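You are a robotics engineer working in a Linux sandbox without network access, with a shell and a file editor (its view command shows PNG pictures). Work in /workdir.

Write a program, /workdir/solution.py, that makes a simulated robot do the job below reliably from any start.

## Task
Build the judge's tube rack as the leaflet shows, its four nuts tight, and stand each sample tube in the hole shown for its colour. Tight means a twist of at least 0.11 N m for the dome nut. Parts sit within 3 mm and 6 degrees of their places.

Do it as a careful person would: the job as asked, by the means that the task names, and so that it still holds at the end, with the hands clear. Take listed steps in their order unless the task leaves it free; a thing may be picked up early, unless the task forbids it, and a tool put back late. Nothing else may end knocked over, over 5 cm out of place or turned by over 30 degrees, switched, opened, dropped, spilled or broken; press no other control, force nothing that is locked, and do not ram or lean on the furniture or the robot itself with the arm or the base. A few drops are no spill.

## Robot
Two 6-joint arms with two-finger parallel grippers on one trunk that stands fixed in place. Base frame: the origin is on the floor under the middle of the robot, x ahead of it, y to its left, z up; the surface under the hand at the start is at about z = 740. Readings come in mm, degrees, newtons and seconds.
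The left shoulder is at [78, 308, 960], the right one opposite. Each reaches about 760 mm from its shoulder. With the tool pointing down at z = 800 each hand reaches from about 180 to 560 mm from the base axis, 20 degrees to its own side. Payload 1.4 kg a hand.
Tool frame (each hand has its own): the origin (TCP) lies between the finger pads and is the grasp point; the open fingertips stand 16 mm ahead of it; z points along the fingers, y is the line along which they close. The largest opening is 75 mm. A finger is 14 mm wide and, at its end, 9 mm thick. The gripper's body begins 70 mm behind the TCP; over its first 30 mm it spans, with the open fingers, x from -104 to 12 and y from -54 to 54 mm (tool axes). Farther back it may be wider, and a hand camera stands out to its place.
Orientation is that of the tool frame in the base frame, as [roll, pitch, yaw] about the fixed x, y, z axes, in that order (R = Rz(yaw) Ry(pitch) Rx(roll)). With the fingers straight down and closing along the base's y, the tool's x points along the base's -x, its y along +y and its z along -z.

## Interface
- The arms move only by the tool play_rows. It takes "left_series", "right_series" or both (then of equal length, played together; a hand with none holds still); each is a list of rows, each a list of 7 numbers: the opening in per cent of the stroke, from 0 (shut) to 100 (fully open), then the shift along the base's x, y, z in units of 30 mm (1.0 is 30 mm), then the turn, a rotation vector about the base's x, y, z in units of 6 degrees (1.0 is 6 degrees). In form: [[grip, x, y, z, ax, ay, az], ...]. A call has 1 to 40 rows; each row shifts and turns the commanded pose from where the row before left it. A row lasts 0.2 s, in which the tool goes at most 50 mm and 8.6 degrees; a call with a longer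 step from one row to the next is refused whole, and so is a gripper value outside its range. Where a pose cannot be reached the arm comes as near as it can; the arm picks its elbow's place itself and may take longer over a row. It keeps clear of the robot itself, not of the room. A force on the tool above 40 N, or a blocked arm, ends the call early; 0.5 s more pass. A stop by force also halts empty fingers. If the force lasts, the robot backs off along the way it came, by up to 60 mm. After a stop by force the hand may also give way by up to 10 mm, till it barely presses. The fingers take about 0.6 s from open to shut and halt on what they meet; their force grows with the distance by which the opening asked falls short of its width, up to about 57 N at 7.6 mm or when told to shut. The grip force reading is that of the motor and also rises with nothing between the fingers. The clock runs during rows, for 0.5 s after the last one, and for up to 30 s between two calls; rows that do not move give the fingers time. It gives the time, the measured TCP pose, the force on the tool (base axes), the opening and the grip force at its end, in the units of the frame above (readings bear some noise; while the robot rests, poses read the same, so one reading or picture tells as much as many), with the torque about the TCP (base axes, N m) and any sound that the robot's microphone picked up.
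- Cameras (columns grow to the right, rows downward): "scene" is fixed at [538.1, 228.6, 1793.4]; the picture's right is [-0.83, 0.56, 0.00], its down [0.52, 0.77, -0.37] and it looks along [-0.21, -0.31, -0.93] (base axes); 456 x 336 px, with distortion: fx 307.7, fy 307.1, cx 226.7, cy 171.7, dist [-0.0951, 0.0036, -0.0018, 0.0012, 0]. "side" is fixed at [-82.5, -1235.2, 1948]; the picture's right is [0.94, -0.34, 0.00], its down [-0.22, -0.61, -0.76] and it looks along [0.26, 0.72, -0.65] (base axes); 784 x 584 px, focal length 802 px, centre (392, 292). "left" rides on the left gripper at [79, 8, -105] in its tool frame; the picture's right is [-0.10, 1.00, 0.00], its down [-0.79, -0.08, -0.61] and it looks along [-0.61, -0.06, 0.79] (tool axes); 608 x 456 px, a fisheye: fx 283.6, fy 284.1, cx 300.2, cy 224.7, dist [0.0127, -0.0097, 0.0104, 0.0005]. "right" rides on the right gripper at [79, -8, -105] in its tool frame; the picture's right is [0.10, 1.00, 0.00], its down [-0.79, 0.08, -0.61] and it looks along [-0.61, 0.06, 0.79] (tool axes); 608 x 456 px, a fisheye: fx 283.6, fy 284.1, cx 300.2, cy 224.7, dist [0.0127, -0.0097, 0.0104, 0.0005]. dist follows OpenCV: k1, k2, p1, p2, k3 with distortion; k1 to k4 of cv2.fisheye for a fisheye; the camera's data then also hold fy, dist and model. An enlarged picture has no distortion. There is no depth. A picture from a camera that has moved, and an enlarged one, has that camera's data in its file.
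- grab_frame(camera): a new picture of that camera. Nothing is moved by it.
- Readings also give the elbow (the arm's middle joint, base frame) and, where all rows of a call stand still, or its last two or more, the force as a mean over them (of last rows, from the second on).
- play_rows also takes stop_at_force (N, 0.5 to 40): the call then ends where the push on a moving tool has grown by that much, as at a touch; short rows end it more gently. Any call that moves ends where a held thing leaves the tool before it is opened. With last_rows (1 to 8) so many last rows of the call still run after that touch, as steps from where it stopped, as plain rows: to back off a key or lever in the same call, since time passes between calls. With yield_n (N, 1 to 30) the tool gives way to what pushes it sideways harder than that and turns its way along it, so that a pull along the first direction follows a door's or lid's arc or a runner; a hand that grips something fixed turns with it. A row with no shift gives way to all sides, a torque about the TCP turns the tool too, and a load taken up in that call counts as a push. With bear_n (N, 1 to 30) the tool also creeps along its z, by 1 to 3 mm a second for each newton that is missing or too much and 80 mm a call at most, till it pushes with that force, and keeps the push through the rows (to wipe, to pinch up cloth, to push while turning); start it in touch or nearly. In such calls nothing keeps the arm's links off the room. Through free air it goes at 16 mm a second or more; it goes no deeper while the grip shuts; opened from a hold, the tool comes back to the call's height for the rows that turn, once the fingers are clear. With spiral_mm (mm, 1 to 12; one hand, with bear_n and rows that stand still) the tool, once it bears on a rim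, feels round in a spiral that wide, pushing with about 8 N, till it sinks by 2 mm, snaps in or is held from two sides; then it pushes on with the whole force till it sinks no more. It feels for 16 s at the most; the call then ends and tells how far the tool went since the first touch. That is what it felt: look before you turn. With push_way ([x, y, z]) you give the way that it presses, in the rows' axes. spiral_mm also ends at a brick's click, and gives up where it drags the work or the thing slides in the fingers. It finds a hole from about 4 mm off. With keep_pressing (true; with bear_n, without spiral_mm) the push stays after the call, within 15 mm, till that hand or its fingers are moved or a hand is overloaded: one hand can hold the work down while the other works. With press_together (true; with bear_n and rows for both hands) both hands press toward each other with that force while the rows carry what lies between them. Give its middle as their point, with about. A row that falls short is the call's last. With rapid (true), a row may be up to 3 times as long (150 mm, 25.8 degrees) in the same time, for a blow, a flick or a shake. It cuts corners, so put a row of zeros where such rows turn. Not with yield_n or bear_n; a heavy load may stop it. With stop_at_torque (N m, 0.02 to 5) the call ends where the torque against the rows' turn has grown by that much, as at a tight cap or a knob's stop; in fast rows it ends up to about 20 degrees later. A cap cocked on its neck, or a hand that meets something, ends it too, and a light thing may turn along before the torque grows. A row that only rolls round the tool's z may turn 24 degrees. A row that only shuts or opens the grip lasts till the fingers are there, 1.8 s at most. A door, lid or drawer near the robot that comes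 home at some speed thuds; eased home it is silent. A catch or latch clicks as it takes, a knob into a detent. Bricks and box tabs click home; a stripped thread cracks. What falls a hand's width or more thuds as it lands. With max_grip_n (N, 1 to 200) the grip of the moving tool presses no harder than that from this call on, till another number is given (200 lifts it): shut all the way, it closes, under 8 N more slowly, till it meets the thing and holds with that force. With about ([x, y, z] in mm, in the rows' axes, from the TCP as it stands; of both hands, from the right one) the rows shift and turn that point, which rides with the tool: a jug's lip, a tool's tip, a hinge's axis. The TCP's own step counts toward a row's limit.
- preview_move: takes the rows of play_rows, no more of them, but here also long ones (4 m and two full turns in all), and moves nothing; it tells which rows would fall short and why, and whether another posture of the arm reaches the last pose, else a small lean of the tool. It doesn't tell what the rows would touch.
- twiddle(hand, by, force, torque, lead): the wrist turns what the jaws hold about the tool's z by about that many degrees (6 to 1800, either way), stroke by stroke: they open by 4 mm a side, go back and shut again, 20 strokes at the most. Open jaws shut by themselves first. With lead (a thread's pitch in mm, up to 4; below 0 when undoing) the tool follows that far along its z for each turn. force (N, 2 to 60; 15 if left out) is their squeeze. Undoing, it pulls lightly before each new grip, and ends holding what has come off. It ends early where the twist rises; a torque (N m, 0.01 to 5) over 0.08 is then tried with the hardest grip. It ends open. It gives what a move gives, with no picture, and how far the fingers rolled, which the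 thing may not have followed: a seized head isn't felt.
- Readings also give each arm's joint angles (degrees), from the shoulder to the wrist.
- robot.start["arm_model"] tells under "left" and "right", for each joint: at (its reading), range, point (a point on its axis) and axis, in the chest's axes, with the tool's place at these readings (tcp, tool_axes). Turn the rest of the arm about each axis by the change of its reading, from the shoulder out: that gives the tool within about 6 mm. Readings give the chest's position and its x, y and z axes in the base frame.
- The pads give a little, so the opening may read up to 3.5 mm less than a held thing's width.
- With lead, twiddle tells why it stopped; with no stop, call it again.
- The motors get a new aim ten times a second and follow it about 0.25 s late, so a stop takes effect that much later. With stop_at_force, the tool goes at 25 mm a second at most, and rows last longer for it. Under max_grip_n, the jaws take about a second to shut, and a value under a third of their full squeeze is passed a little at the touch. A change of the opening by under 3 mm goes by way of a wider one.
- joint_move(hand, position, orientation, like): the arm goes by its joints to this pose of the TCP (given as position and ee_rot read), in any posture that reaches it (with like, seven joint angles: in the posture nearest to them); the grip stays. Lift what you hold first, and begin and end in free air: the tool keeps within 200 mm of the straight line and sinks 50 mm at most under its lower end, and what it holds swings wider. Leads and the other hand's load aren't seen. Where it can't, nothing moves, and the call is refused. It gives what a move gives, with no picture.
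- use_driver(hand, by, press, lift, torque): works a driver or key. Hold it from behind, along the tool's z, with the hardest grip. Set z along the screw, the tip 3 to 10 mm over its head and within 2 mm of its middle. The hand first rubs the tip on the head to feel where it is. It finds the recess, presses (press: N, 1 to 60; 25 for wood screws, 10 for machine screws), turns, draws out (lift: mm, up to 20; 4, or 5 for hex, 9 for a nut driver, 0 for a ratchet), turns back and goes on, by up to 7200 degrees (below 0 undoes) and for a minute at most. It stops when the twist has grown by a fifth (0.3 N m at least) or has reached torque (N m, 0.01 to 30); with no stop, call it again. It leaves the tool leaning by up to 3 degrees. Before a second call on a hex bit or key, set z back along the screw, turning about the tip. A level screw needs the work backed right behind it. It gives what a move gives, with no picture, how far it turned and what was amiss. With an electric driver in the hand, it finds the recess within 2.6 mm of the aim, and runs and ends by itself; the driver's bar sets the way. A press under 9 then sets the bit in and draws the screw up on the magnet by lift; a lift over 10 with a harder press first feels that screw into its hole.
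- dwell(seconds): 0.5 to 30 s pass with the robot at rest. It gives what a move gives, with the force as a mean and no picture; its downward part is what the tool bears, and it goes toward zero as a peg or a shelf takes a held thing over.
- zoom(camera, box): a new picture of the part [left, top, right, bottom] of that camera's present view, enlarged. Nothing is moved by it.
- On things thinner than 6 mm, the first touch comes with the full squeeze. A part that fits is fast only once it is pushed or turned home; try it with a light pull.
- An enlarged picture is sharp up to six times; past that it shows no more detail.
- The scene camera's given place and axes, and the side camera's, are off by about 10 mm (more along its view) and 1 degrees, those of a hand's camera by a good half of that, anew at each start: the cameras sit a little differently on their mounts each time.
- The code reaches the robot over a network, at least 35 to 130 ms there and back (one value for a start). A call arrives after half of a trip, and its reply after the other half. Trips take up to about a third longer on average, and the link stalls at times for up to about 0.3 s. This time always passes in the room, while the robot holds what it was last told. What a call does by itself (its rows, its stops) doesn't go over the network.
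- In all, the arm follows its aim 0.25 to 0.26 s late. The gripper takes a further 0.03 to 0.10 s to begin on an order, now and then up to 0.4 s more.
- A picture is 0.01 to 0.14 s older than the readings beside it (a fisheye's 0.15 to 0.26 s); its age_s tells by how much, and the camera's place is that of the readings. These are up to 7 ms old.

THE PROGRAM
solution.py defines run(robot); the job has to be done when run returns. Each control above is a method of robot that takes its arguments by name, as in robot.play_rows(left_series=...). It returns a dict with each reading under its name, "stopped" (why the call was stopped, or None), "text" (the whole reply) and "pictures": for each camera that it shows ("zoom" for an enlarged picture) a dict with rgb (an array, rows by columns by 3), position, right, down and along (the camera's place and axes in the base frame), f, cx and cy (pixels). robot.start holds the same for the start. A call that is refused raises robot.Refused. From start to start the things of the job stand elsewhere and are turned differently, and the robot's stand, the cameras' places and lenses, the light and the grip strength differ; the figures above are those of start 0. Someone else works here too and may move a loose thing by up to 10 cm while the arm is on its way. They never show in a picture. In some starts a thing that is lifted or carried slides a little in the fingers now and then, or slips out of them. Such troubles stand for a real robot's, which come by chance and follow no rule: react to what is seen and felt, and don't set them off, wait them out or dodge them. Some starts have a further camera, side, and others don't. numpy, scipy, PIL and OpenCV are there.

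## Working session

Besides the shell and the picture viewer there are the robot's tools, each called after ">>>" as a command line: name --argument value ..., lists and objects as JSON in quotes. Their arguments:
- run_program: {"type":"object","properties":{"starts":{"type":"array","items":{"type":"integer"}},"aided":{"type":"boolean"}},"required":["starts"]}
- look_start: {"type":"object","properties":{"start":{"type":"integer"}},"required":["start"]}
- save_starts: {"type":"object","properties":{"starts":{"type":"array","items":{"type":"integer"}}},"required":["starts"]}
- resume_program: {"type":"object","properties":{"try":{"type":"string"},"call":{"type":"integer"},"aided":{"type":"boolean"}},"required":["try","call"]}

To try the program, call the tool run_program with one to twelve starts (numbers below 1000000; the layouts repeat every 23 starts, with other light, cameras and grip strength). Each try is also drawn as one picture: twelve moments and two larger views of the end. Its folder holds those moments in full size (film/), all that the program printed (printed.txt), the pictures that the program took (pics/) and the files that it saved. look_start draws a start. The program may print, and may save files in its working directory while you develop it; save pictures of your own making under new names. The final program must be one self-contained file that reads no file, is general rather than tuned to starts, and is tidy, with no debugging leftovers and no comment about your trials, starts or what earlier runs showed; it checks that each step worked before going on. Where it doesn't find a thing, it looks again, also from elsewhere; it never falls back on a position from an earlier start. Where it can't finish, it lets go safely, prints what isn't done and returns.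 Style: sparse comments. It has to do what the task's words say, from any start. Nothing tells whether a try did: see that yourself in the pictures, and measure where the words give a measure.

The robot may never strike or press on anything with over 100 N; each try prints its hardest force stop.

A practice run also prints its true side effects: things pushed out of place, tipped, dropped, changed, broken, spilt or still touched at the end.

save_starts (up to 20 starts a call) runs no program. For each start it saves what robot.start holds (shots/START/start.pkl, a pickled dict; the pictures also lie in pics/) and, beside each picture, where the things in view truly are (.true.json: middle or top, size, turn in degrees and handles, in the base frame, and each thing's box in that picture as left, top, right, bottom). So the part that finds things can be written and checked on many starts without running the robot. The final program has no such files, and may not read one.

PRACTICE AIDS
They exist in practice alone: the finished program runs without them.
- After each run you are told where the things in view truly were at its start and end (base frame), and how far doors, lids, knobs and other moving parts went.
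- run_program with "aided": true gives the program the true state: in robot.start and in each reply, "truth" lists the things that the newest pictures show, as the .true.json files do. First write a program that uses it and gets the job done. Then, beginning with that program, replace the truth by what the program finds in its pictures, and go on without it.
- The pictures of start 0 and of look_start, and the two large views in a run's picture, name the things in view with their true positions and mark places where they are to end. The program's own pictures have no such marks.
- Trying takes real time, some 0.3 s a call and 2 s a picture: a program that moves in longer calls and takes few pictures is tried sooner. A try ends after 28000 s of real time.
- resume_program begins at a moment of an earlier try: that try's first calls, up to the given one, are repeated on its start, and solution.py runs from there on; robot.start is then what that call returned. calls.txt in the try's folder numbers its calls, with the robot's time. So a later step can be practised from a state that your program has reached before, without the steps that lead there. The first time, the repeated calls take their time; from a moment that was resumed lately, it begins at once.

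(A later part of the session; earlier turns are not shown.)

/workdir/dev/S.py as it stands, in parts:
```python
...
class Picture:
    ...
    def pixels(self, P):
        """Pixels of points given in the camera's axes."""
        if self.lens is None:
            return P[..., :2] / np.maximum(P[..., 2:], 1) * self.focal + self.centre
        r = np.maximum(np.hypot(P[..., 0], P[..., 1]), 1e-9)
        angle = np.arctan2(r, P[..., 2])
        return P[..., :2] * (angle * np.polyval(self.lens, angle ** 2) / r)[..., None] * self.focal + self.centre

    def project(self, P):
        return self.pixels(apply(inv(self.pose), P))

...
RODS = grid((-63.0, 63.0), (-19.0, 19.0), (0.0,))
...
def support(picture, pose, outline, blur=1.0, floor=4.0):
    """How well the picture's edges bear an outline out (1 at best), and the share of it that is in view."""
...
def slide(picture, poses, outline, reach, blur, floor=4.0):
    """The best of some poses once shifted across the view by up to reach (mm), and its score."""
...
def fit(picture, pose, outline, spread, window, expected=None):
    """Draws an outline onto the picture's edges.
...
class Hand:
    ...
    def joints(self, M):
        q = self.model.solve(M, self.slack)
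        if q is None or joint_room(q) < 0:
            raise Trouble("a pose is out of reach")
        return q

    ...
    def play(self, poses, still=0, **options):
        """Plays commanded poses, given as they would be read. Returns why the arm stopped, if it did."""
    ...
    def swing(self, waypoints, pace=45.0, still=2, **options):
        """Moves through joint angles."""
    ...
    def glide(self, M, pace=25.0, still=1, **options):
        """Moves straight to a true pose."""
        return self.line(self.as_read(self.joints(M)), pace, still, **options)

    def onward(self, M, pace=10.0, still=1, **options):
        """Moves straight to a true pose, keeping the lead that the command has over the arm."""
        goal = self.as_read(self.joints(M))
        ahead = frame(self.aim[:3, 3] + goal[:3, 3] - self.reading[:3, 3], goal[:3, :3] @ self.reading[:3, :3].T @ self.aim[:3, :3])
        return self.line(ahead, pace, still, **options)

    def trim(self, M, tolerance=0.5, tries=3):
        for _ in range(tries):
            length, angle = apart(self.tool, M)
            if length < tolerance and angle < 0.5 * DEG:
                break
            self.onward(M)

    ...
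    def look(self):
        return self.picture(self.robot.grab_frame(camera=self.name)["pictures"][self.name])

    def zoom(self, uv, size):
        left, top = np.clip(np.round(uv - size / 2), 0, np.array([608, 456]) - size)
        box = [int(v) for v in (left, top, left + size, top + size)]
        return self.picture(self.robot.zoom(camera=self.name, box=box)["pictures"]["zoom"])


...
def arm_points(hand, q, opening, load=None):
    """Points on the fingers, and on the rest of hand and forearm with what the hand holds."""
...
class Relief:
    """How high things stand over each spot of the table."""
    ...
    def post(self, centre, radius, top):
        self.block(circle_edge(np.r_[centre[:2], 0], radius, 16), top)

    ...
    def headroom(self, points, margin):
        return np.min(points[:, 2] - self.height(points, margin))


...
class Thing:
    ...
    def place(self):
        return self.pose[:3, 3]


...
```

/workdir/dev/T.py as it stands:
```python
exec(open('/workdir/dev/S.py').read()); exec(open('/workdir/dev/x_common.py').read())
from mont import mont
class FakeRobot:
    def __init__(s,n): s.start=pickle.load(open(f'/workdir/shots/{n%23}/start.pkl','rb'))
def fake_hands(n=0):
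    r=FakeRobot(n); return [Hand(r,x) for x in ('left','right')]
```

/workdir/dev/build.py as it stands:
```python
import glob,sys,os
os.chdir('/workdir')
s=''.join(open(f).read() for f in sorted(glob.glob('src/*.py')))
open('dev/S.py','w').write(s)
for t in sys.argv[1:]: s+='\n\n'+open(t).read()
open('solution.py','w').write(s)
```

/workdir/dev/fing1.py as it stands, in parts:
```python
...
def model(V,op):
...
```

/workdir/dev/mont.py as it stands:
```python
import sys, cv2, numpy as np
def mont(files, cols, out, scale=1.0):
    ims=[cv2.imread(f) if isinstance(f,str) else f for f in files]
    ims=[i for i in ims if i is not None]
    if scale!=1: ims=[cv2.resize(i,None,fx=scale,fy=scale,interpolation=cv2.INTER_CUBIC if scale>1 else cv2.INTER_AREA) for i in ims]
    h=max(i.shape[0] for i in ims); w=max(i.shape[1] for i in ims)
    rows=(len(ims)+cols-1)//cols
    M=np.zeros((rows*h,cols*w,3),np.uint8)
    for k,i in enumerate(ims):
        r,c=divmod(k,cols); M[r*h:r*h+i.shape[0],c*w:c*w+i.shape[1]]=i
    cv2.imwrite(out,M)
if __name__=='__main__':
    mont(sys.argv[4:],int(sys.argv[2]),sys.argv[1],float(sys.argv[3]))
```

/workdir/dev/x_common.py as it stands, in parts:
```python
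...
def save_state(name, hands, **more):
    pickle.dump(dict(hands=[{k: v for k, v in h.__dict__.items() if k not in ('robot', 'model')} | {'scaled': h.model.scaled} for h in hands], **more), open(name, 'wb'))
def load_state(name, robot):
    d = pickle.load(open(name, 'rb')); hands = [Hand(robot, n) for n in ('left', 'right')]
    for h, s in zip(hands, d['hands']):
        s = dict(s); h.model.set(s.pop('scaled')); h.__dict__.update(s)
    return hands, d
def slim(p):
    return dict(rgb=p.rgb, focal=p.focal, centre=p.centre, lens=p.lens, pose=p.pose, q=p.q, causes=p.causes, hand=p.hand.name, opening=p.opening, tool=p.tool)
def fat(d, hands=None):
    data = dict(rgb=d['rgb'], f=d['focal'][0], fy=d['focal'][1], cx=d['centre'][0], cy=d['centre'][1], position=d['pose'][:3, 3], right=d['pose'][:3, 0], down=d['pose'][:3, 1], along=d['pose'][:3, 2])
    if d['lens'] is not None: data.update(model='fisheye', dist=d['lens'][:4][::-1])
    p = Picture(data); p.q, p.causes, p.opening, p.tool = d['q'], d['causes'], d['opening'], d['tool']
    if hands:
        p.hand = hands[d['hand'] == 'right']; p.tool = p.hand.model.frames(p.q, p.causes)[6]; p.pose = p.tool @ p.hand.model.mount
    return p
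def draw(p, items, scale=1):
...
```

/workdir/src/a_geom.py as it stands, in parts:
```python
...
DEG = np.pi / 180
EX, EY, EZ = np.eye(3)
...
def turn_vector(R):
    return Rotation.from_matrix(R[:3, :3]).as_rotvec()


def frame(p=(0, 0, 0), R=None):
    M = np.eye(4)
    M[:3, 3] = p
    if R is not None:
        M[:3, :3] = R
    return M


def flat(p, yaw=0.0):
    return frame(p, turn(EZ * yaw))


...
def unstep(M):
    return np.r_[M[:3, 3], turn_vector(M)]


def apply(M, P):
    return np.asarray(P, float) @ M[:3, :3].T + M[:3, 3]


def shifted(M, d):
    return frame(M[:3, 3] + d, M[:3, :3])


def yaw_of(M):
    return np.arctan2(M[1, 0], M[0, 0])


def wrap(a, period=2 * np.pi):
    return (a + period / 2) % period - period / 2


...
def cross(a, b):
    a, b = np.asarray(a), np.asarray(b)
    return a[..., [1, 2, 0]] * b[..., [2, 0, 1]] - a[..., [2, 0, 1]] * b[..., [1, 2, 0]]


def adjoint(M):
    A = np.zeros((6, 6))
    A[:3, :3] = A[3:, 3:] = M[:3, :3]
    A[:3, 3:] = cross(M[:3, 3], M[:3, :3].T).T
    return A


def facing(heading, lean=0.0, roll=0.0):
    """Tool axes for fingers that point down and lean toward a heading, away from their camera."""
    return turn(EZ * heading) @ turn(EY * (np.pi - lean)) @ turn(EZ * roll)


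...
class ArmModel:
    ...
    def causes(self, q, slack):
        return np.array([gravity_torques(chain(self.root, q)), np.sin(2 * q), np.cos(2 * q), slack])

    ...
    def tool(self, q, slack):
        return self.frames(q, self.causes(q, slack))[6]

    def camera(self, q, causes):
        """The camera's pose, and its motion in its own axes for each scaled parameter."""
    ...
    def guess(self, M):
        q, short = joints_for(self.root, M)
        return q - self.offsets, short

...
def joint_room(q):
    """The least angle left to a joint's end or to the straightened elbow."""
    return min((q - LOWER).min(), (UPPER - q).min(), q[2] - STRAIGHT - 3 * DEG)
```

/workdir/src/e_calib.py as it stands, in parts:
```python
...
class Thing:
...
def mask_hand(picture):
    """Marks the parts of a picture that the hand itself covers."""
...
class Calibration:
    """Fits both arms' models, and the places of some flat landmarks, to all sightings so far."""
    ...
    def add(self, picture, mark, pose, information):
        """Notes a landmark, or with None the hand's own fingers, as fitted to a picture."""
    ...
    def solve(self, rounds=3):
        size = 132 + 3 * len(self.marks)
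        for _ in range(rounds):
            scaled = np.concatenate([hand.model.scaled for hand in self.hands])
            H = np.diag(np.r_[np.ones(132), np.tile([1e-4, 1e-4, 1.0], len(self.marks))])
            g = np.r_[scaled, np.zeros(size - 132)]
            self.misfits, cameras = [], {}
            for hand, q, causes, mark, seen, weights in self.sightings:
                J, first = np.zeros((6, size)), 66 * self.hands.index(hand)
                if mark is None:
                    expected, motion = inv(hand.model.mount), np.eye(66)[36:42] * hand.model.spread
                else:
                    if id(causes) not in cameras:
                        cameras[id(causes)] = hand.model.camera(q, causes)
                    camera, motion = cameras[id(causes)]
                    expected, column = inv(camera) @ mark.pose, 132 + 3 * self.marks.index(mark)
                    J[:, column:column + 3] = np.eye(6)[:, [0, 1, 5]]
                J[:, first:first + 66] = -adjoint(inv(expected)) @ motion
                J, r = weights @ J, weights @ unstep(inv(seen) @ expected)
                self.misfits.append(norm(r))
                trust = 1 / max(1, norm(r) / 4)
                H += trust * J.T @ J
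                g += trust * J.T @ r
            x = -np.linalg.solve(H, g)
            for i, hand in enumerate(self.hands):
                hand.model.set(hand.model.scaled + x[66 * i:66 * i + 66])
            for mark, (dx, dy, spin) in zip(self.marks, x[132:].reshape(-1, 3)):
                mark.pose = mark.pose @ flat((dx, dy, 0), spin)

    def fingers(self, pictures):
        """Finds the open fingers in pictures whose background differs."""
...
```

View /workdir/dev/m.png

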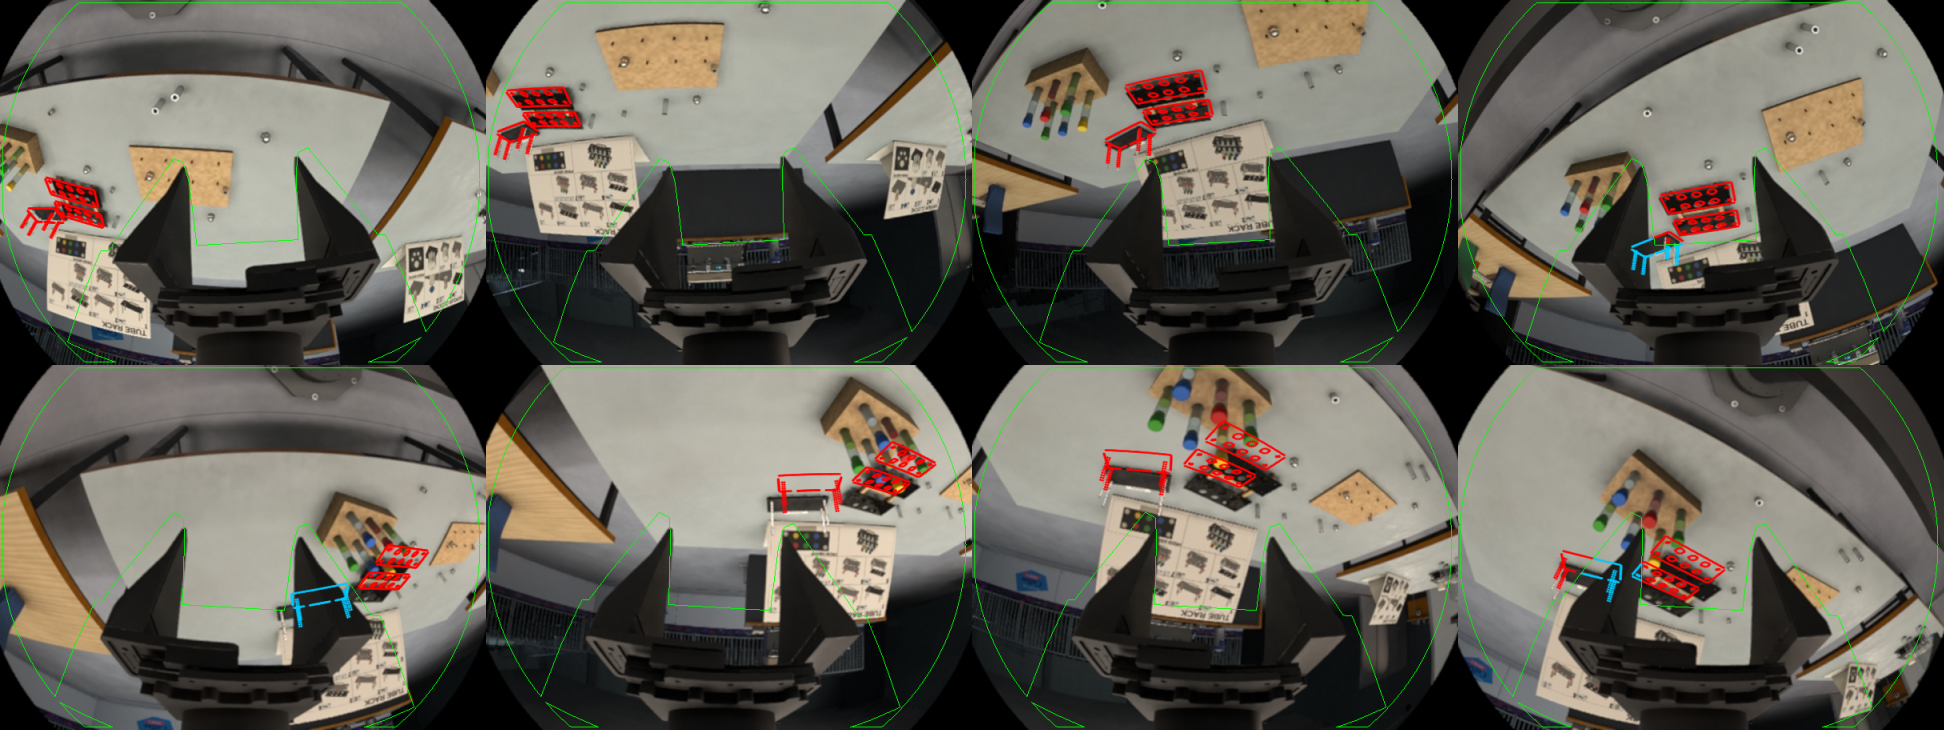

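```bash
cd /workdir/dev && cat > t_cal.py <<'E'
from T import *
import sys
def sight(cal,p,m,reach,show):
    if support(p,m.pose,m.outline)[1]<0.8 or norm(m.place-p.pose[:3,3])>520: return
    poses=[m.pose]
    if reach>15:
        eye=p.pose[:3,3]; poses=[shifted(m.pose@flat((0,0,0),a*DEG),(m.place-eye)*k) for a in (-5,0,5) for k in (-.05,0,.05)]
    pose,sc=slide(p,poses,m.outline,reach,1.5)
    pose,info=fit(p,pose,m.outline,(15,15,15,4,4,4),4)
    s,sh=support(p,pose,m.outline)
    show.append((pose,m.outline,s))
    if s>0.5: cal.add(p,m,pose,info)
for n in map(int,sys.argv[1:]):
    D=pickle.load(open(f'../runs/009_start{n}/log.pkl','rb')); hands=fake_hands(); cal=Calibration(hands)
    marks=[Thing(k,M,plate_outline if k=='plate' else base_outline) for k,M in D['marks']]; t0=time.time(); ims=[]
    for h in hands:
        L=[d for d in D['log'] if d['hand']==h.name]
        cal.fingers([fat(d,hands) for d in L]); cal.solve()
        sc=[]
        for i,d in enumerate(L[2:]+L[:2]):
            p=mask_hand(fat(d,hands)); show=[]
            for m in marks: sight(cal,p,m,45 if sum(s[0] is h for s in cal.sightings)<8 else 12,show)
            cal.solve(2); sc+=[s[2] for s in show]; ims.append(draw(p,[s[:2] for s in show if s[2]>.5]))
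        print(n,h.name,'support',np.sort(sc).round(2)[::2]); print('   off',h.model.offsets/DEG,'mount',(h.model.scaled*h.model.spread)[36:39],'|x|',norm(h.model.scaled).round(1))
    cal.solve(5); print('  misfit',np.percentile(cal.misfits,(25,50,75,90,100)),len(cal.misfits),'t',round(time.time()-t0,1))
    print('  marks',[ (m.place-M[:3,3])[:2] for m,(k,M) in zip(marks,D['marks'])])
    C=inv(cal.H)
    for i,h in enumerate(hands):
        for pos,hd,ln in (((350,0,830),-40,0),((330,350,750),10,0),((700,200,750),-9,52)):
            q=h.joints(frame((pos[0],pos[1]*h.side,pos[2]),facing(hd*h.side*DEG,ln*DEG))); cam,J=h.model.camera(q,h.model.causes(q,np.zeros(6)))
            J[:,36:42]=0; T_=cam@inv(h.model.mount); A=np.kron(np.eye(2),T_[:3,:3])@adjoint(h.model.mount)@J
            sd=np.sqrt(np.diag(A@C[66*i:66*i+66,66*i:66*i+66]@A.T)); print('    ',h.name,pos,sd[:3],sd[3:]/DEG)
    mont(ims[::2],4,f'm{n}.png',0.8)
    pickle.dump([h.model.scaled for h in hands],open(f'scaled{n}.pkl','wb'))
E
sed -i 's/            x = -np.linalg.solve(H, g)/            x, self.H = -np.linalg.solve(H, g), H/' ../src/e_calib.py && python3 build.py && python3 t_cal.py 1 2 9
```

```text
1 left support [0.22 0.33 0.43 0.45 0.6  0.61 0.63 0.64 0.66 0.67 0.69 0.74 0.76 0.85 0.85 0.88]
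   off [ 0.    0.22 -0.47  0.88 -2.07 -2.42] mount [-2.15  5.2  -4.73] |x| 4.6
1 right support [0.21 0.23 0.26 0.3  0.31 0.39 0.45 0.52 0.54 0.55 0.64 0.71 0.82 0.84 0.86]
   off [ 0.91  1.49 -0.35 -1.06 -0.02 -0.66] mount [ 1.58 -1.78  0.54] |x| 4.9
  misfit [1.62 2.32 3.01 3.81 5.26] 42 t 8.6
  marks [array([5.57, 8.75]), array([6.32, 9.93]), array([8.52, 0.06])]
     left (350, 0, 830) [2.31 2.92 0.94] [0.13 0.15 0.43]
     left (330, 350, 750) [3.71 2.88 1.21] [0.15 0.33 0.45]
     left (700, 200, 750) [2.76 4.76 2.84] [0.21 0.31 0.42]
     right (350, 0, 830) [2.29 2.94 0.79] [0.16 0.15 0.44]
     right (330, 350, 750) [3.75 2.91 1.44] [0.21 0.36 0.45]
     right (700, 200, 750) [2.91 4.8  2.43] [0.26 0.35 0.45]
2 left support [0.48 0.56 0.58 0.6  0.62 0.65 0.65 0.67 0.69 0.75 0.76 0.77 0.8  0.84]
   off [ 0.   -0.82  0.33  0.26  0.62  0.07] mount [ -0.42  -3.99 -12.75] |x| 5.9
2 right support [0.16 0.23 0.32 0.37 0.38 0.44 0.46 0.49 0.57 0.61 0.62 0.66 0.71 0.75 0.76 0.8  0.81 0.83]
   off [-1.27  0.56 -1.16  5.48 -1.38 -3.5 ] mount [-0.97 -7.11 -8.26] |x| 6.6
  misfit [1.61 2.12 3.17 5.34 7.62] 47 t 9.3
  marks [array([-5.76, -6.73]), array([-4.98, -8.73]), array([-15.68, -11.96])]
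     left (350, 0, 830) [2.41 3.07 0.89] [0.12 0.13 0.45]
     left (330, 350, 750) [3.74 2.95 1.33] [0.17 0.3  0.47]
     left (700, 200, 750) [2.72 4.93 1.68] [0.23 0.22 0.44]
     right (350, 0, 830) [2.43 3.09 1.03] [0.14 0.17 0.46]
     right (330, 350, 750) [3.8  2.93 1.28] [0.17 0.34 0.48]
     right (700, 200, 750) [2.81 4.94 2.16] [0.23 0.3  0.45]
9 left support [0.33 0.45 0.6  0.64 0.75 0.78 0.82 0.82 0.85 0.86 0.87]
   off [-0.   -0.07  0.23  1.46 -0.38 -0.64] mount [-1.39 -2.68 -0.83] |x| 4.8
9 right support [0.23 0.44 0.54 0.62 0.62 0.64 0.67 0.76 0.83 0.84 0.84 0.87]
   off [-0.36  0.49  0.1   2.45 -0.57  2.26] mount [-6.51 -1.15 -7.25] |x| 5.8
  misfit [1.85 2.44 2.79 5.42 8.2 ] 42 t 7.9
  marks [array([-6.67, -1.1 ]), array([-5.92, -1.77]), array([-9.15, -6.44])]
     left (350, 0, 830) [2.28 2.94 0.79] [0.14 0.12 0.43]
     left (330, 350, 750) [3.77 2.88 1.3 ] [0.2  0.31 0.46]
     left (700, 200, 750) [2.76 4.75 1.98] [0.23 0.25 0.43]
     right (350, 0, 830) [2.29 2.95 0.72] [0.13 0.13 0.43]
     right (330, 350, 750) [3.84 2.89 1.3 ] [0.17 0.35 0.44]
     right (700, 200, 750) [2.79 4.74 1.78] [0.22 0.26 0.42]
```

View /workdir/dev/m2.png

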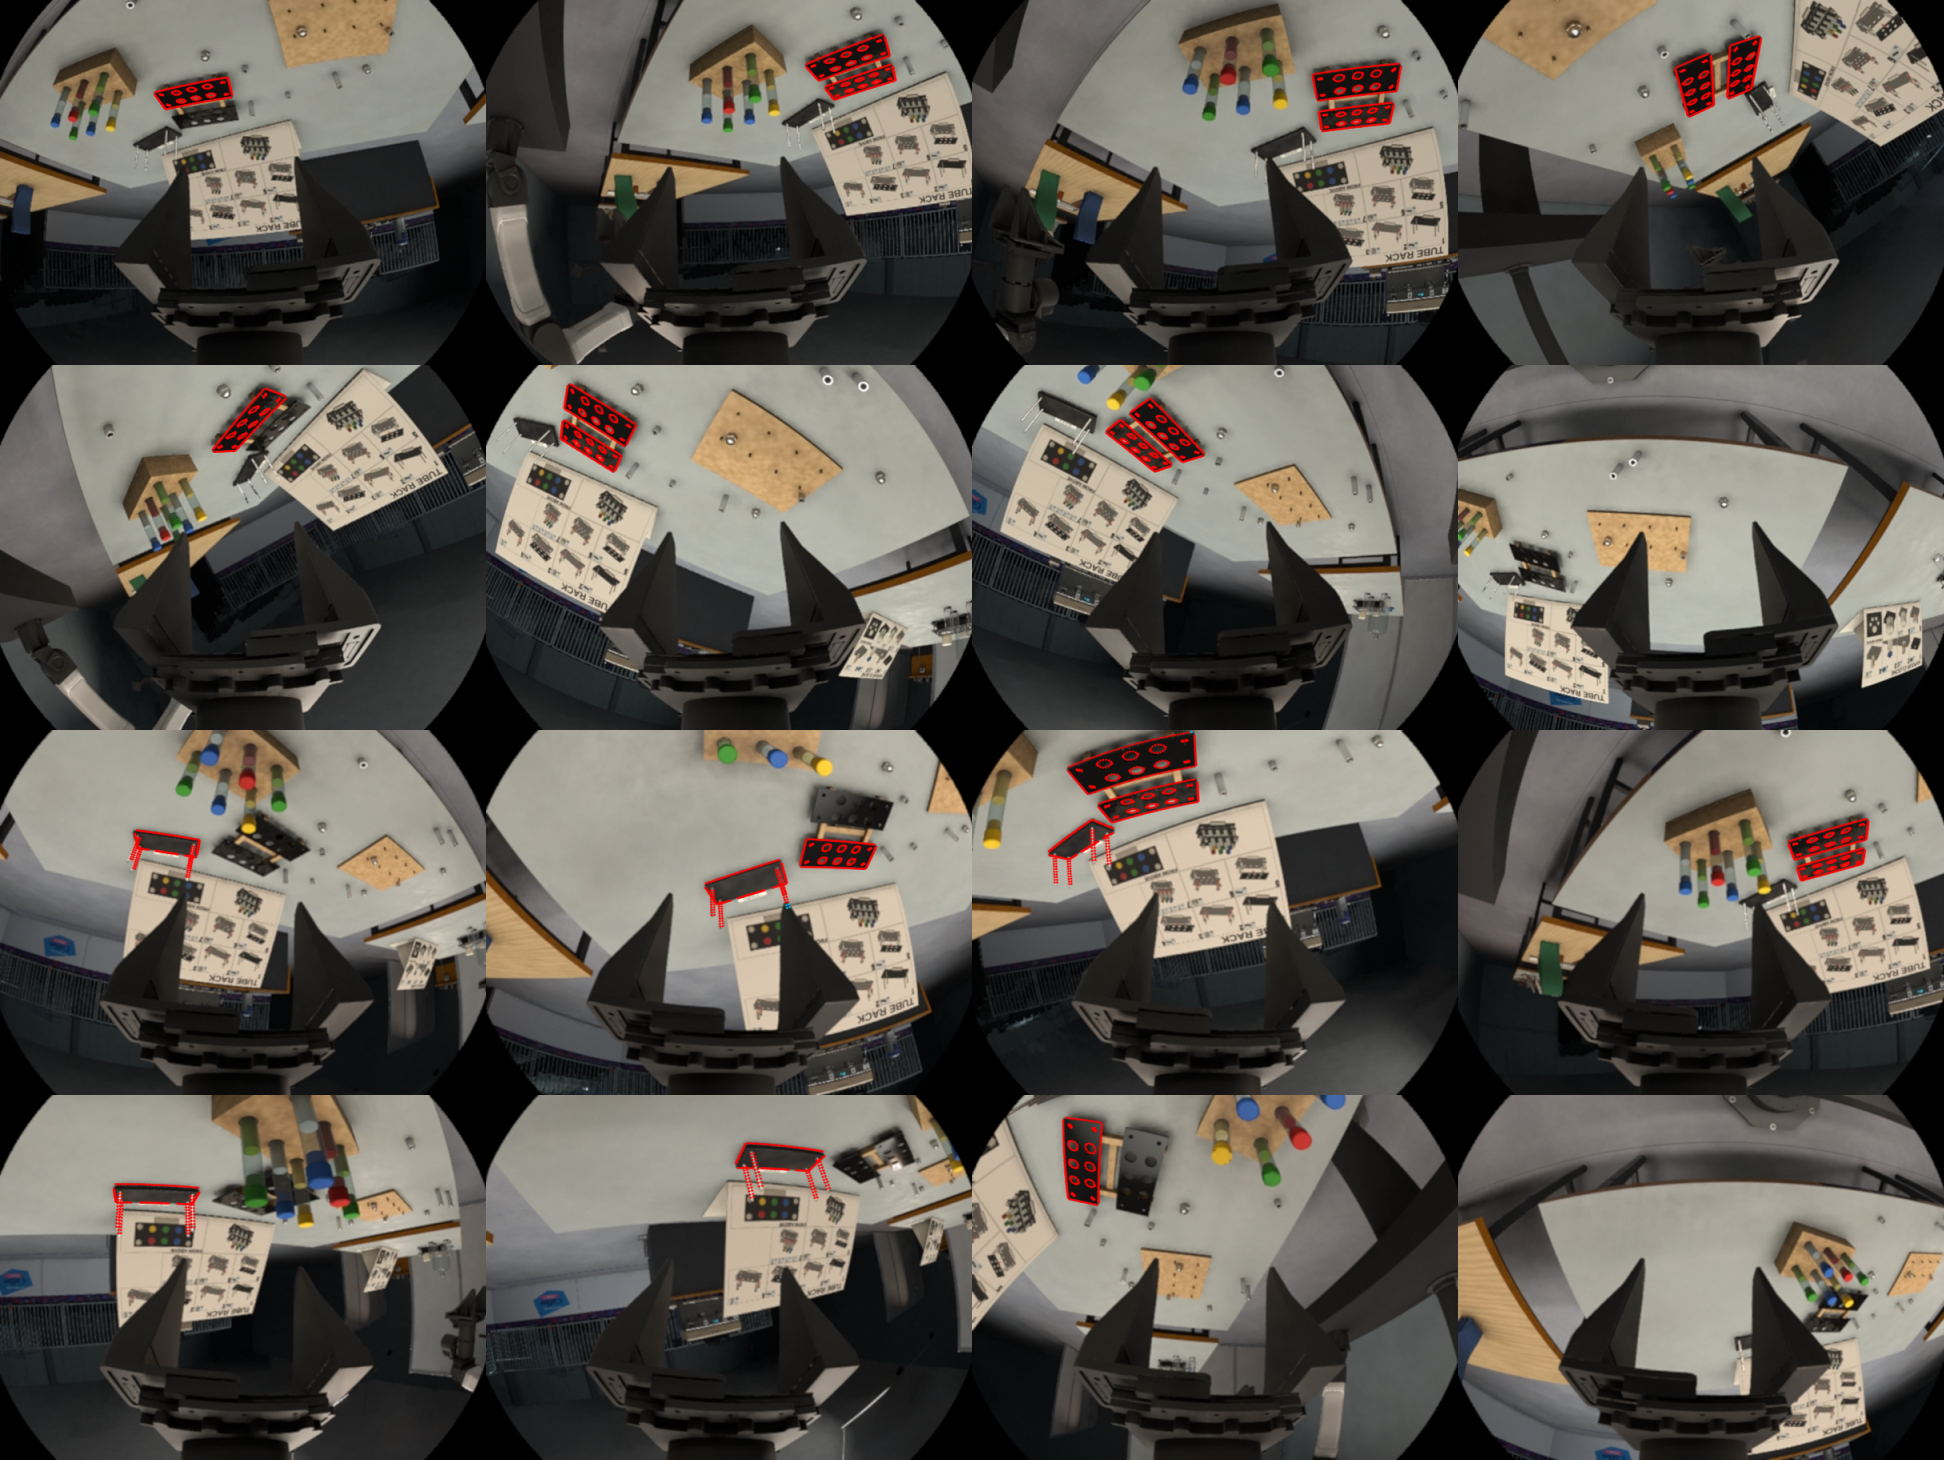

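```bash
cd /workdir/dev && cat >> t_cal.py <<'E'
    A=np.array([M[:2,3] for k,M in D['marks']]); B=np.array([m.place[:2] for m in marks]); a=np.mean([wrap(yaw_of(m.pose)-yaw_of(M)) for m,(k,M) in zip(marks,D['marks'])])
    a=np.arctan2(np.sum(np.cross(A-A.mean(0),B-B.mean(0))),np.sum((A-A.mean(0))*(B-B.mean(0))))
    G=flat((*B.mean(0),0),a)@flat((*-A.mean(0),0))
    st=pickle.load(open(f'../runs/009_start{n}/state.pkl','rb'))
    for s,h in zip(st['hands'],hands): s['scaled']=h.model.scaled
    st.update(G=G,marks=[(m.kind,m.pose) for m in marks],truth=D['truth']); pickle.dump(st,open(f'state{n}.pkl','wb'))
E
python3 t_cal.py 1 2 13 15 2>/dev/null | grep -v '     ' ; cat >> x_common.py <<'E'
LOG = []
def note(tag, p):
    LOG.append(slim(p) | dict(tag=tag)); pickle.dump(LOG, open('log.pkl', 'wb')); return p
def say(tag, h):
    r = h.reply; n = h.name
    print(tag, 't%.0f' % r['time'], h.tool[:3, 3].round(1), 'F', h.force, 'M', r[n + '_moment'], 'op', h.opening, r[n + '_grip_force'], r['stopped'] or '')
E
cat > x_a.py <<'E'
def run(robot):
    hands, st = load_state('/workdir/dev/state1.pkl', robot); h = hands[0]; G = st['G']
    base = st['marks'][2][1]
    for k, (xy, length) in enumerate((((313, 214), 14), ((293, 168), 38))):
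        p = apply(G, (*xy, 740)); grasp = frame(p + EZ * (19 if length == 14 else 36), facing(np.arctan2(p[1] - 300, p[0] - 60)))
        h.grip = 34
        h.swing([h.joints(shifted(grasp, EZ * 130))])
        h.glide(shifted(grasp, EZ * 40), still=2); h.trim(shifted(grasp, EZ * 40)); h.play([], 1)
        f = note('above', h.look()); note('above z', h.zoom(f.project(p + EZ * length / 2), 110))
        h.glide(grasp); h.trim(grasp); say('down', h)
        note('down z', h.zoom(f.pixels(apply(inv(h.model.mount), (0, 0, 14))), 120))
        h.fingers(0, 25); say('shut', h)
        held = inv(h.tool) @ frame(p); 
        h.glide(shifted(grasp, EZ * 130)); say('up', h)
        note('held z', h.zoom(f.pixels(apply(inv(h.model.mount), (0, 0, 14))), 120))
        held[:2, 3] = 0
        rod = RODS[k]; best = None
        relief = Relief()
        for c in RODS:
            if c is not rod and norm(c - rod) > 1: relief.post(apply(base, c), 3, 819)
        for a in np.arange(-130, 50, 10):
            M = frame(apply(base, rod), facing(a * DEG)) @ frame((0, 0, -held[2, 3])); q, short = h.model.guess(M)
            if short > -5 or joint_room(q) < 10 * DEG: continue
            P = np.vstack(arm_points(h, q, 22)); m = max([m for m in (0, 4, 8, 14) if relief.headroom(P, m) > 1], default=-99)
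            if best is None or m - abs(q[5]) * 3 > best[0]: best = (m - abs(q[5]) * 3, a, m)
        print('heading', best)
        R = facing(best[1] * DEG)
        over = lambda z: frame(apply(base, rod + EZ * (z + held[2, 3])), R)
        h.swing([h.joints(over(110))]); h.glide(over(80), still=2)
        for z in (80, 72):
            h.trim(over(z)); h.play([], 1)
            f = mask_hand(note('over', h.look()))
            pose, info = fit(f, base, base_outline, (6, 6, 3, .5, .5, 2), 5)
            print('base', unstep(inv(base) @ pose) / (1, 1, 1, DEG, DEG, DEG), support(f, pose, base_outline)); base = pose
            note('over z', h.zoom(f.project(apply(base, rod + EZ * 72)), 120))
        h.trim(over(71), 0.4); say('ready', h)
        for z in (62, 30, 2):
            h.onward(over(z), stop_at_force=12); say('in %d' % z, h)
            note('in z', h.zoom(f.project(apply(base, rod + EZ * 72)), 120))
        h.fingers(22); say('open', h)
        h.glide(over(110)); note('done', h.look())
        save_state(f'state{k}.pkl', hands, G=G, base=base, marks=st['marks'])
E
python3 build.py dev/x_common.py dev/x_a.py
```

```text
1 left support [0.22 0.33 0.43 0.45 0.6  0.61 0.63 0.64 0.66 0.67 0.69 0.74 0.76 0.85 0.85 0.88]
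   off [ 0.    0.22 -0.47  0.88 -2.07 -2.42] mount [-2.15  5.2  -4.73] |x| 4.6
1 right support [0.21 0.23 0.26 0.3  0.31 0.39 0.45 0.52 0.54 0.55 0.64 0.71 0.82 0.84 0.86]
   off [ 0.91  1.49 -0.35 -1.06 -0.02 -0.66] mount [ 1.58 -1.78  0.54] |x| 4.9
  misfit [1.62 2.32 3.01 3.81 5.26] 42 t 8.0
  marks [array([5.57, 8.75]), array([6.32, 9.93]), array([8.52, 0.06])]
2 left support [0.48 0.56 0.58 0.6  0.62 0.65 0.65 0.67 0.69 0.75 0.76 0.77 0.8  0.84]
   off [ 0.   -0.82  0.33  0.26  0.62  0.07] mount [ -0.42  -3.99 -12.75] |x| 5.9
2 right support [0.16 0.23 0.32 0.37 0.38 0.44 0.46 0.49 0.57 0.61 0.62 0.66 0.71 0.75 0.76 0.8  0.81 0.83]
   off [-1.27  0.56 -1.16  5.48 -1.38 -3.5 ] mount [-0.97 -7.11 -8.26] |x| 6.6
  misfit [1.61 2.12 3.17 5.34 7.62] 47 t 8.2
  marks [array([-5.76, -6.73]), array([-4.98, -8.73]), array([-15.68, -11.96])]
13 left support [0.28 0.37 0.51 0.65 0.67 0.72 0.73 0.77 0.8  0.82 0.85 0.87 0.89]
   off [-0.    0.11 -0.12  1.53 -0.39 -2.84] mount [1.41 1.64 4.13] |x| 4.0
13 right support [0.29 0.48 0.55 0.63 0.64 0.84 0.85 0.86 0.86 0.86]
   off [-0.07  0.85 -0.08  1.28 -1.8  -1.1 ] mount [ 1.97 -5.88  0.39] |x| 6.1
  misfit [  2.03   2.78   3.62   5.07 103.69] 41 t 8.2
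  marks [array([-2.39,  1.76]), array([-4.78,  3.  ]), array([-7.95,  6.27])]
15 left support [0.41 0.49 0.53 0.57 0.62 0.64 0.65 0.66 0.69 0.72 0.75 0.76 0.82]
   off [ 0.   -0.39  0.04 -0.35 -2.99  0.92] mount [-2.29  1.23  2.93] |x| 4.4
15 right support [0.2  0.31 0.38 0.44 0.55 0.56 0.63 0.68 0.74 0.82 0.83 0.83 0.84]
   off [ 0.1   0.65 -0.27 -1.56 -1.27  2.08] mount [-6.67 -0.69  1.04] |x| 4.6
  misfit [1.03 1.63 2.43 3.97 7.71] 43 t 7.5
  marks [array([6.16, 7.23]), array([7.56, 8.11]), array([5.8 , 9.59])]
```

>>> resume_program --try "009_start1" --call 70 --aided true

```text
start 1: the program crashed; ended at 174 s after 57 calls; force stops 0; side effects: tr long is still touched; picture: runs/010_start1/film.png
truly, at the start (base frame, mm): rack base middle [352.0, 1.0, 779.0], turned -148.0 degrees; short spacer middle [483.0, 324.0, 755.0], turned 112.0 degrees; long spacer middle [293.0, 168.0, 759.0], turned -58.0 degrees; short spacer middle [601.0, 416.0, 747.0], turned -83.0 degrees; long spacer middle [317.0, 287.0, 759.0], turned -167.0 degrees; short spacer middle [313.0, 214.0, 747.0], turned -167.0 degrees; long spacer middle [396.0, 205.0, 767.0], turned 69.0 degrees; short spacer middle [675.0, 289.0, 747.0], turned -85.0 degrees; long spacer middle [618.0, 201.0, 759.0], turned -26.0 degrees; holed acrylic plate middle [508.0, 63.0, 756.0], turned -92.0 degrees; holed acrylic plate middle [598.0, 60.0, 756.0], turned -92.0 degrees; blue-capped sample tube middle [363.0, -178.0, 802.0], turned -68.0 degrees; blue-capped sample tube middle [333.0, -238.0, 802.0], turned -68.0 degrees; green-capped sample tube middle [300.0, -155.0, 802.0], turned -68.0 degrees; green-capped sample tube middle [379.0, -220.0, 802.0], turned -68.0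 degrees; yellow-capped sample tube middle [346.0, -136.0, 802.0], turned -68.0 degrees
truly, at the end (base frame, mm): rack base middle [353.0, 1.0, 779.0], turned -148.0 degrees; short spacer middle [483.0, 324.0, 755.0], turned 112.0 degrees; long spacer middle [298.0, 173.0, 891.0], turned -73.0 degrees; short spacer middle [601.0, 416.0, 747.0], turned -83.0 degrees; long spacer middle [317.0, 287.0, 759.0], turned -167.0 degrees; short spacer middle [399.0, 44.0, 758.0], turned -146.0 degrees; long spacer middle [396.0, 205.0, 767.0], turned 69.0 degrees; short spacer middle [675.0, 289.0, 747.0], turned -85.0 degrees; long spacer middle [618.0, 201.0, 759.0], turned -26.0 degrees; holed acrylic plate middle [508.0, 63.0, 756.0], turned -92.0 degrees; holed acrylic plate middle [598.0, 60.0, 756.0], turned -92.0 degrees; blue-capped sample tube middle [363.0, -178.0, 802.0], turned -68.0 degrees; blue-capped sample tube middle [333.0, -238.0, 802.0], turned -68.0 degrees; green-capped sample tube middle [300.0, -155.0, 802.0], turned -68.0 degrees; green-capped sample tube middle [379.0, -220.0, 802.0], turned -68.0 degrees; yellow-capped sample tube middle [346.0, -136.0, 802.0], turned -68.0 degrees
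down t125 [312.5 213.4 758.8] F [-0.4 -0.3 -2.3] M [0.05, -0.03, 0.0] op 33.6 0.1 
shut t127 [313.3 212.4 759. ] F [-1.4 -0.8  0.2] M [0.0, 0.02, 0.02] op 10.4 25.3 
up t129 [320.9 220.1 890.4] F [-2.1  1.  -0.7] M [-0.05, -0.02, 0.06] op 10.4 26.2 
heading (np.float64(1.9283197287362421), np.int64(10), 4)
base [-0.62 -0.52  0.42  0.04  0.06  0.02] (np.float64(0.8691724325871033), np.float64(0.8214285714285714))
base [ 0.61  0.02 -0.61  0.02  0.07 -0.05] (np.float64(0.8672316525809592), np.float64(0.8169642857142857))
ready t146 [403.5  51.7 840.2] F [-3.5  2.2  0.7] M [0.02, 0.02, -0.05] op 10.4 26.7 
in 62 t147 [404.2  51.2 832.5] F [ 0.4 -0.1  1.7] M [0.0, 0.01, -0.02] op 10.4 25.6 
in 30 t149 [404.   51.5 800.6] F [0.5 0.7 0.6] M [-0.03, 0.02, 0.02] op 10.4 25.6 
in 2 t151 [404.1  51.6 771.7] F [0.3 0.5 2.6] M [0.01, 0.06, -0.01] op 10.4 25.7 
open t152 [402.3  54.9 771.8] F [3.4 0.4 3.6] M [-0.24, -0.02, 0.08] op 22.0 0.0 
down t170 [295.1 165.8 776.6] F [-2.1 -0.2  0.1] M [0.05, 0.0, -0.01] op 34.5 0.1 
shut t172 [294.9 165.2 776. ] F [-0.3 -1.  -1.4] M [0.01, 0.01, -0.01] op 10.4 23.6 
up t174 [302.9 174.5 908.1] F [ 0.5  0.3 -1.1] M [-0.02, 0.0, -0.02] op 10.4 23.5 
heading (np.float64(13.761876686386808), np.int64(-40), 14)
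Traceback (most recent call last):
  File "solution.py", line 803, in run
    h.swing([h.joints(over(110))]); h.glide(over(80), still=2)
             ~~~~~~~~^^^^^^^^^^^
  File "solution.py", line 508, in joints
    raise Trouble("a pose is out of reach")
<run_path>.Trouble: a pose is out of reach
```

```bash
cd /workdir/dev && python3 - <<'E'
from T import *
L=pickle.load(open('../runs/010_start1/log.pkl','rb'))
ims=[]
for d in L:
    if d['tag'] in('above','over'): continue
    im=d['rgb'][:,:,::-1].copy(); cv2.putText(im,d['tag'],(10,30),0,1,(0,0,255),2); ims.append(im)
mont(ims,4,'m.png',0.62)
D=pickle.load(open('../runs/009_start1/log.pkl','rb'))
for d in D['log'][:16:2]: print((d['aim']-d['reading'])[:3,3], turn_vector(d['aim'][:3,:3]@d['reading'][:3,:3].T)/DEG)
st=pickle.load(open('../runs/010_start1/state0.pkl','rb')); s=st['hands'][0]; print((s['aim']-s['reading'])[:3,3])
E
```

```text
[ 0.01 -0.48 -0.77] [ 0.02 -0.23 -0.1 ]
[0.8  1.2  0.23] [ 0.23 -0.13  0.  ]
[1.31 0.01 0.63] [ 0.14 -0.04 -0.24]
[ 0.4  -1.1   1.15] [ 0.11 -0.12  0.07]
[ 0.86 -0.06  0.62] [-0.09 -0.02 -0.09]
[-0.04  0.17 -0.34] [ 0.13  0.33 -0.22]
[ 0.63 -0.89  0.12] [-0.21 -0.07  0.02]
[ 0.82 -0.87 -0.12] [ 0.17 -0.17 -0.17]
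[-8.49 -7.78 -1.61]
```

View /workdir/dev/m.png

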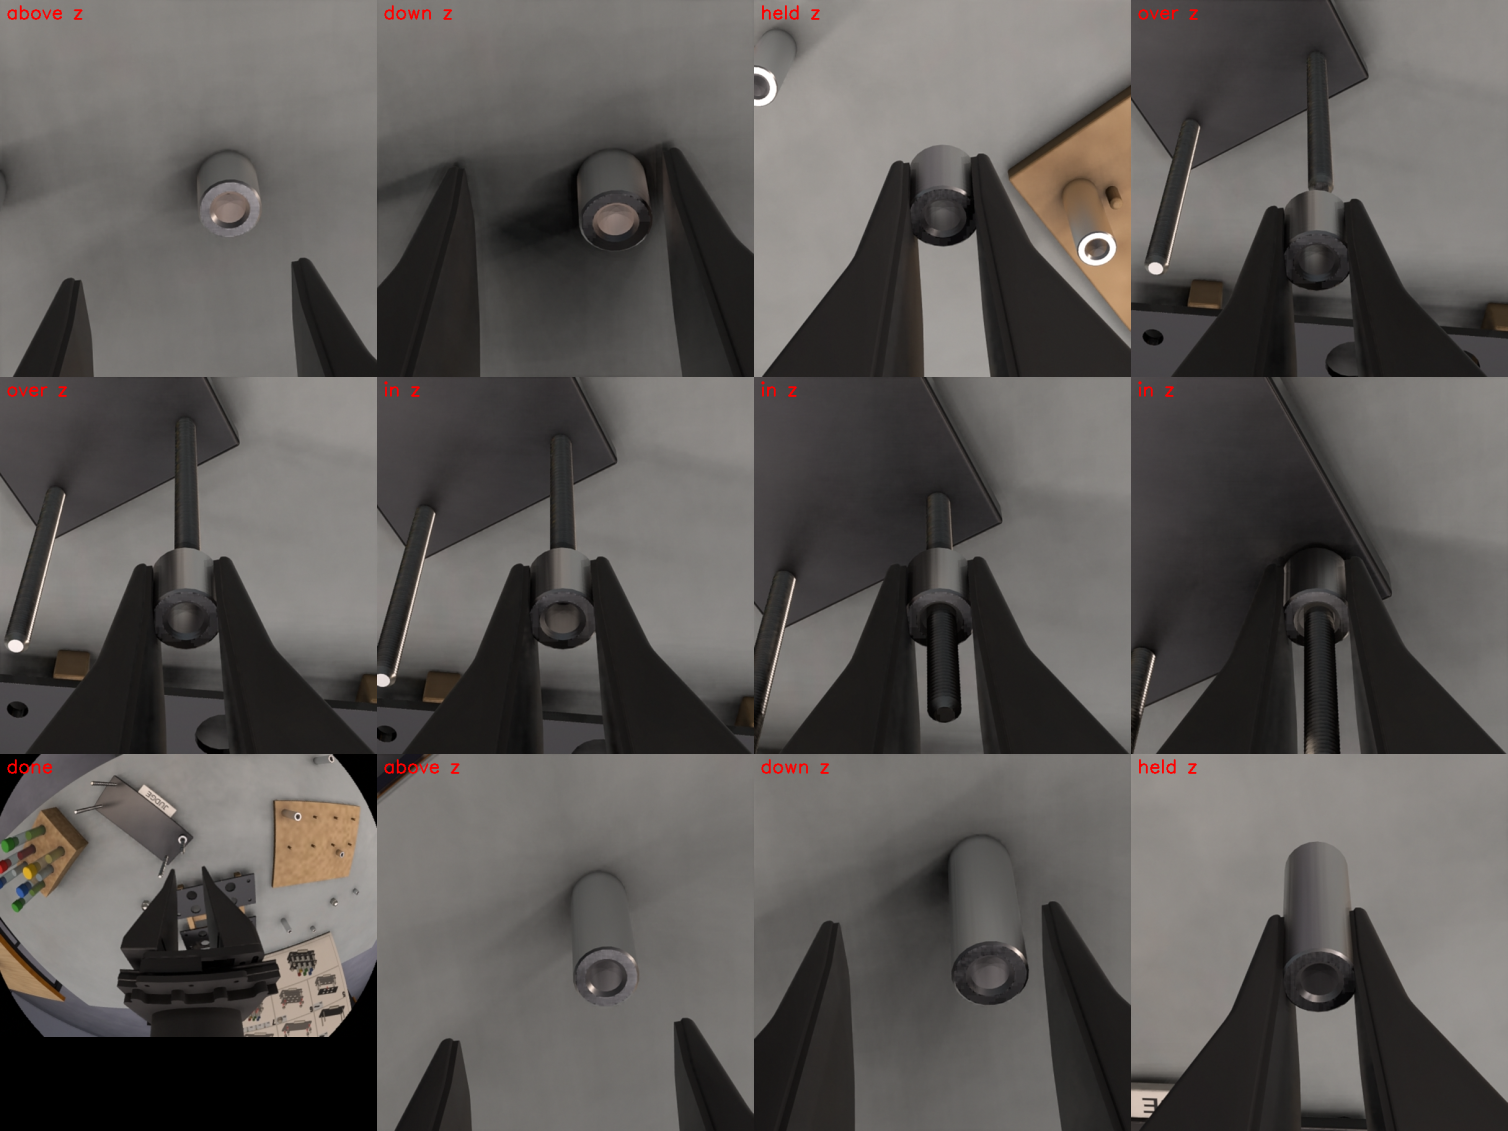

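```bash
cd /workdir/dev && python3 - <<'E'
from T import *
st=pickle.load(open('../runs/009_start1/state.pkl','rb'))
for s in st['hands']: print((s['aim']-s['reading'])[:3,3], s['reading'][:3,3], s['reply']['left_position'], s['reply']['text'][:300])
L=pickle.load(open('../runs/010_start1/log.pkl','rb'))
for d in L: print(d['tag'],d['tool'][:3,3])
st=pickle.load(open('state1.pkl','rb')); print(apply(st['G'],(313,214,740)),apply(st['G'],(293,168,740)))
E
sed -n 1,20p ../runs/010_start1/calls.txt; sed -n 68,80p ../runs/010_start1/calls.txt
```

```text
[-6.68 -7.87 -0.91] [276.6 477.9 990.9] [276.6, 477.9, 990.9] time: 58.3
left_position: [276.6, 477.9, 990.9]
left_ee_rot: [179.7, -6.1, -169.5]
left_contact_force: [-2.2, -0.7, -0.7]
left_mean force: [-2.6, -1.19, -0.86]
left_moment: [-0.02, -0.01, 0.02]
left_opening: 75.1
left_grip_force: 0.0
left_joint angles: [-34.2, 15.4, 0.0, 86.0, 84.1, 92.7, -23.6]
lef
[-1.28 -4.73  1.69] [ 271.2 -465.3  988.3] [276.9, 478.4, 990.9] time: 108.8
left_position: [276.9, 478.4, 990.9]
left_ee_rot: [179.8, -6.0, -169.5]
left_contact_force: [0.0, -1.2, 0.0]
left_mean force: [-0.2, -0.25, -0.06]
left_moment: [0.03, -0.01, 0.03]
left_opening: 75.1
left_grip_force: 0.0
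left_joint angles: [-34.2, 15.5, 0.0, 85.8, 84.2, 92.6, -23.6]
left_
above [313.16 212.27 799.36]
above z [313.16 212.27 799.36]
down z [312.47 213.36 758.84]
held z [320.9  220.1  890.39]
over [404.22  50.83 850.82]
over z [404.22  50.83 850.82]
over [403.89  51.13 843.12]
over z [403.89  51.13 843.12]
in z [404.2   51.16 832.49]
in z [404.01  51.46 800.65]
in z [404.11  51.6  771.68]
done [409.42  58.08 881.35]
above [294.86 166.04 816.17]
above z [294.86 166.04 816.17]
down z [295.14 165.78 776.62]
held z [302.91 174.46 908.06]
[312.74 212.87 740.  ] [294.68 166.07 740.  ]
1 3.3 s play_rows
2 6.4 s play_rows
3 8.4 s play_rows
4 8.4 s grab_frame
5 10.6 s play_rows
6 10.7 s grab_frame
7 13.3 s play_rows
8 13.3 s grab_frame
9 15.5 s play_rows
10 15.5 s grab_frame
11 15.6 s grab_frame
12 19.9 s play_rows
13 19.9 s grab_frame
14 22.9 s play_rows
15 23.0 s grab_frame
16 26.0 s play_rows
17 26.0 s grab_frame
18 28.4 s play_rows
19 28.4 s grab_frame
20 32.0 s play_rows
68 103.7 s play_rows
69 103.7 s grab_frame
70 108.5 s play_rows
71 111.3 s play_rows
72 113.4 s play_rows
73 115.8 s play_rows
74 116.8 s play_rows
75 117.7 s play_rows
76 118.5 s play_rows
77 118.5 s grab_frame
78 118.6 s zoom
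79 120.4 s play_rows
80 122.7 s play_rows
```

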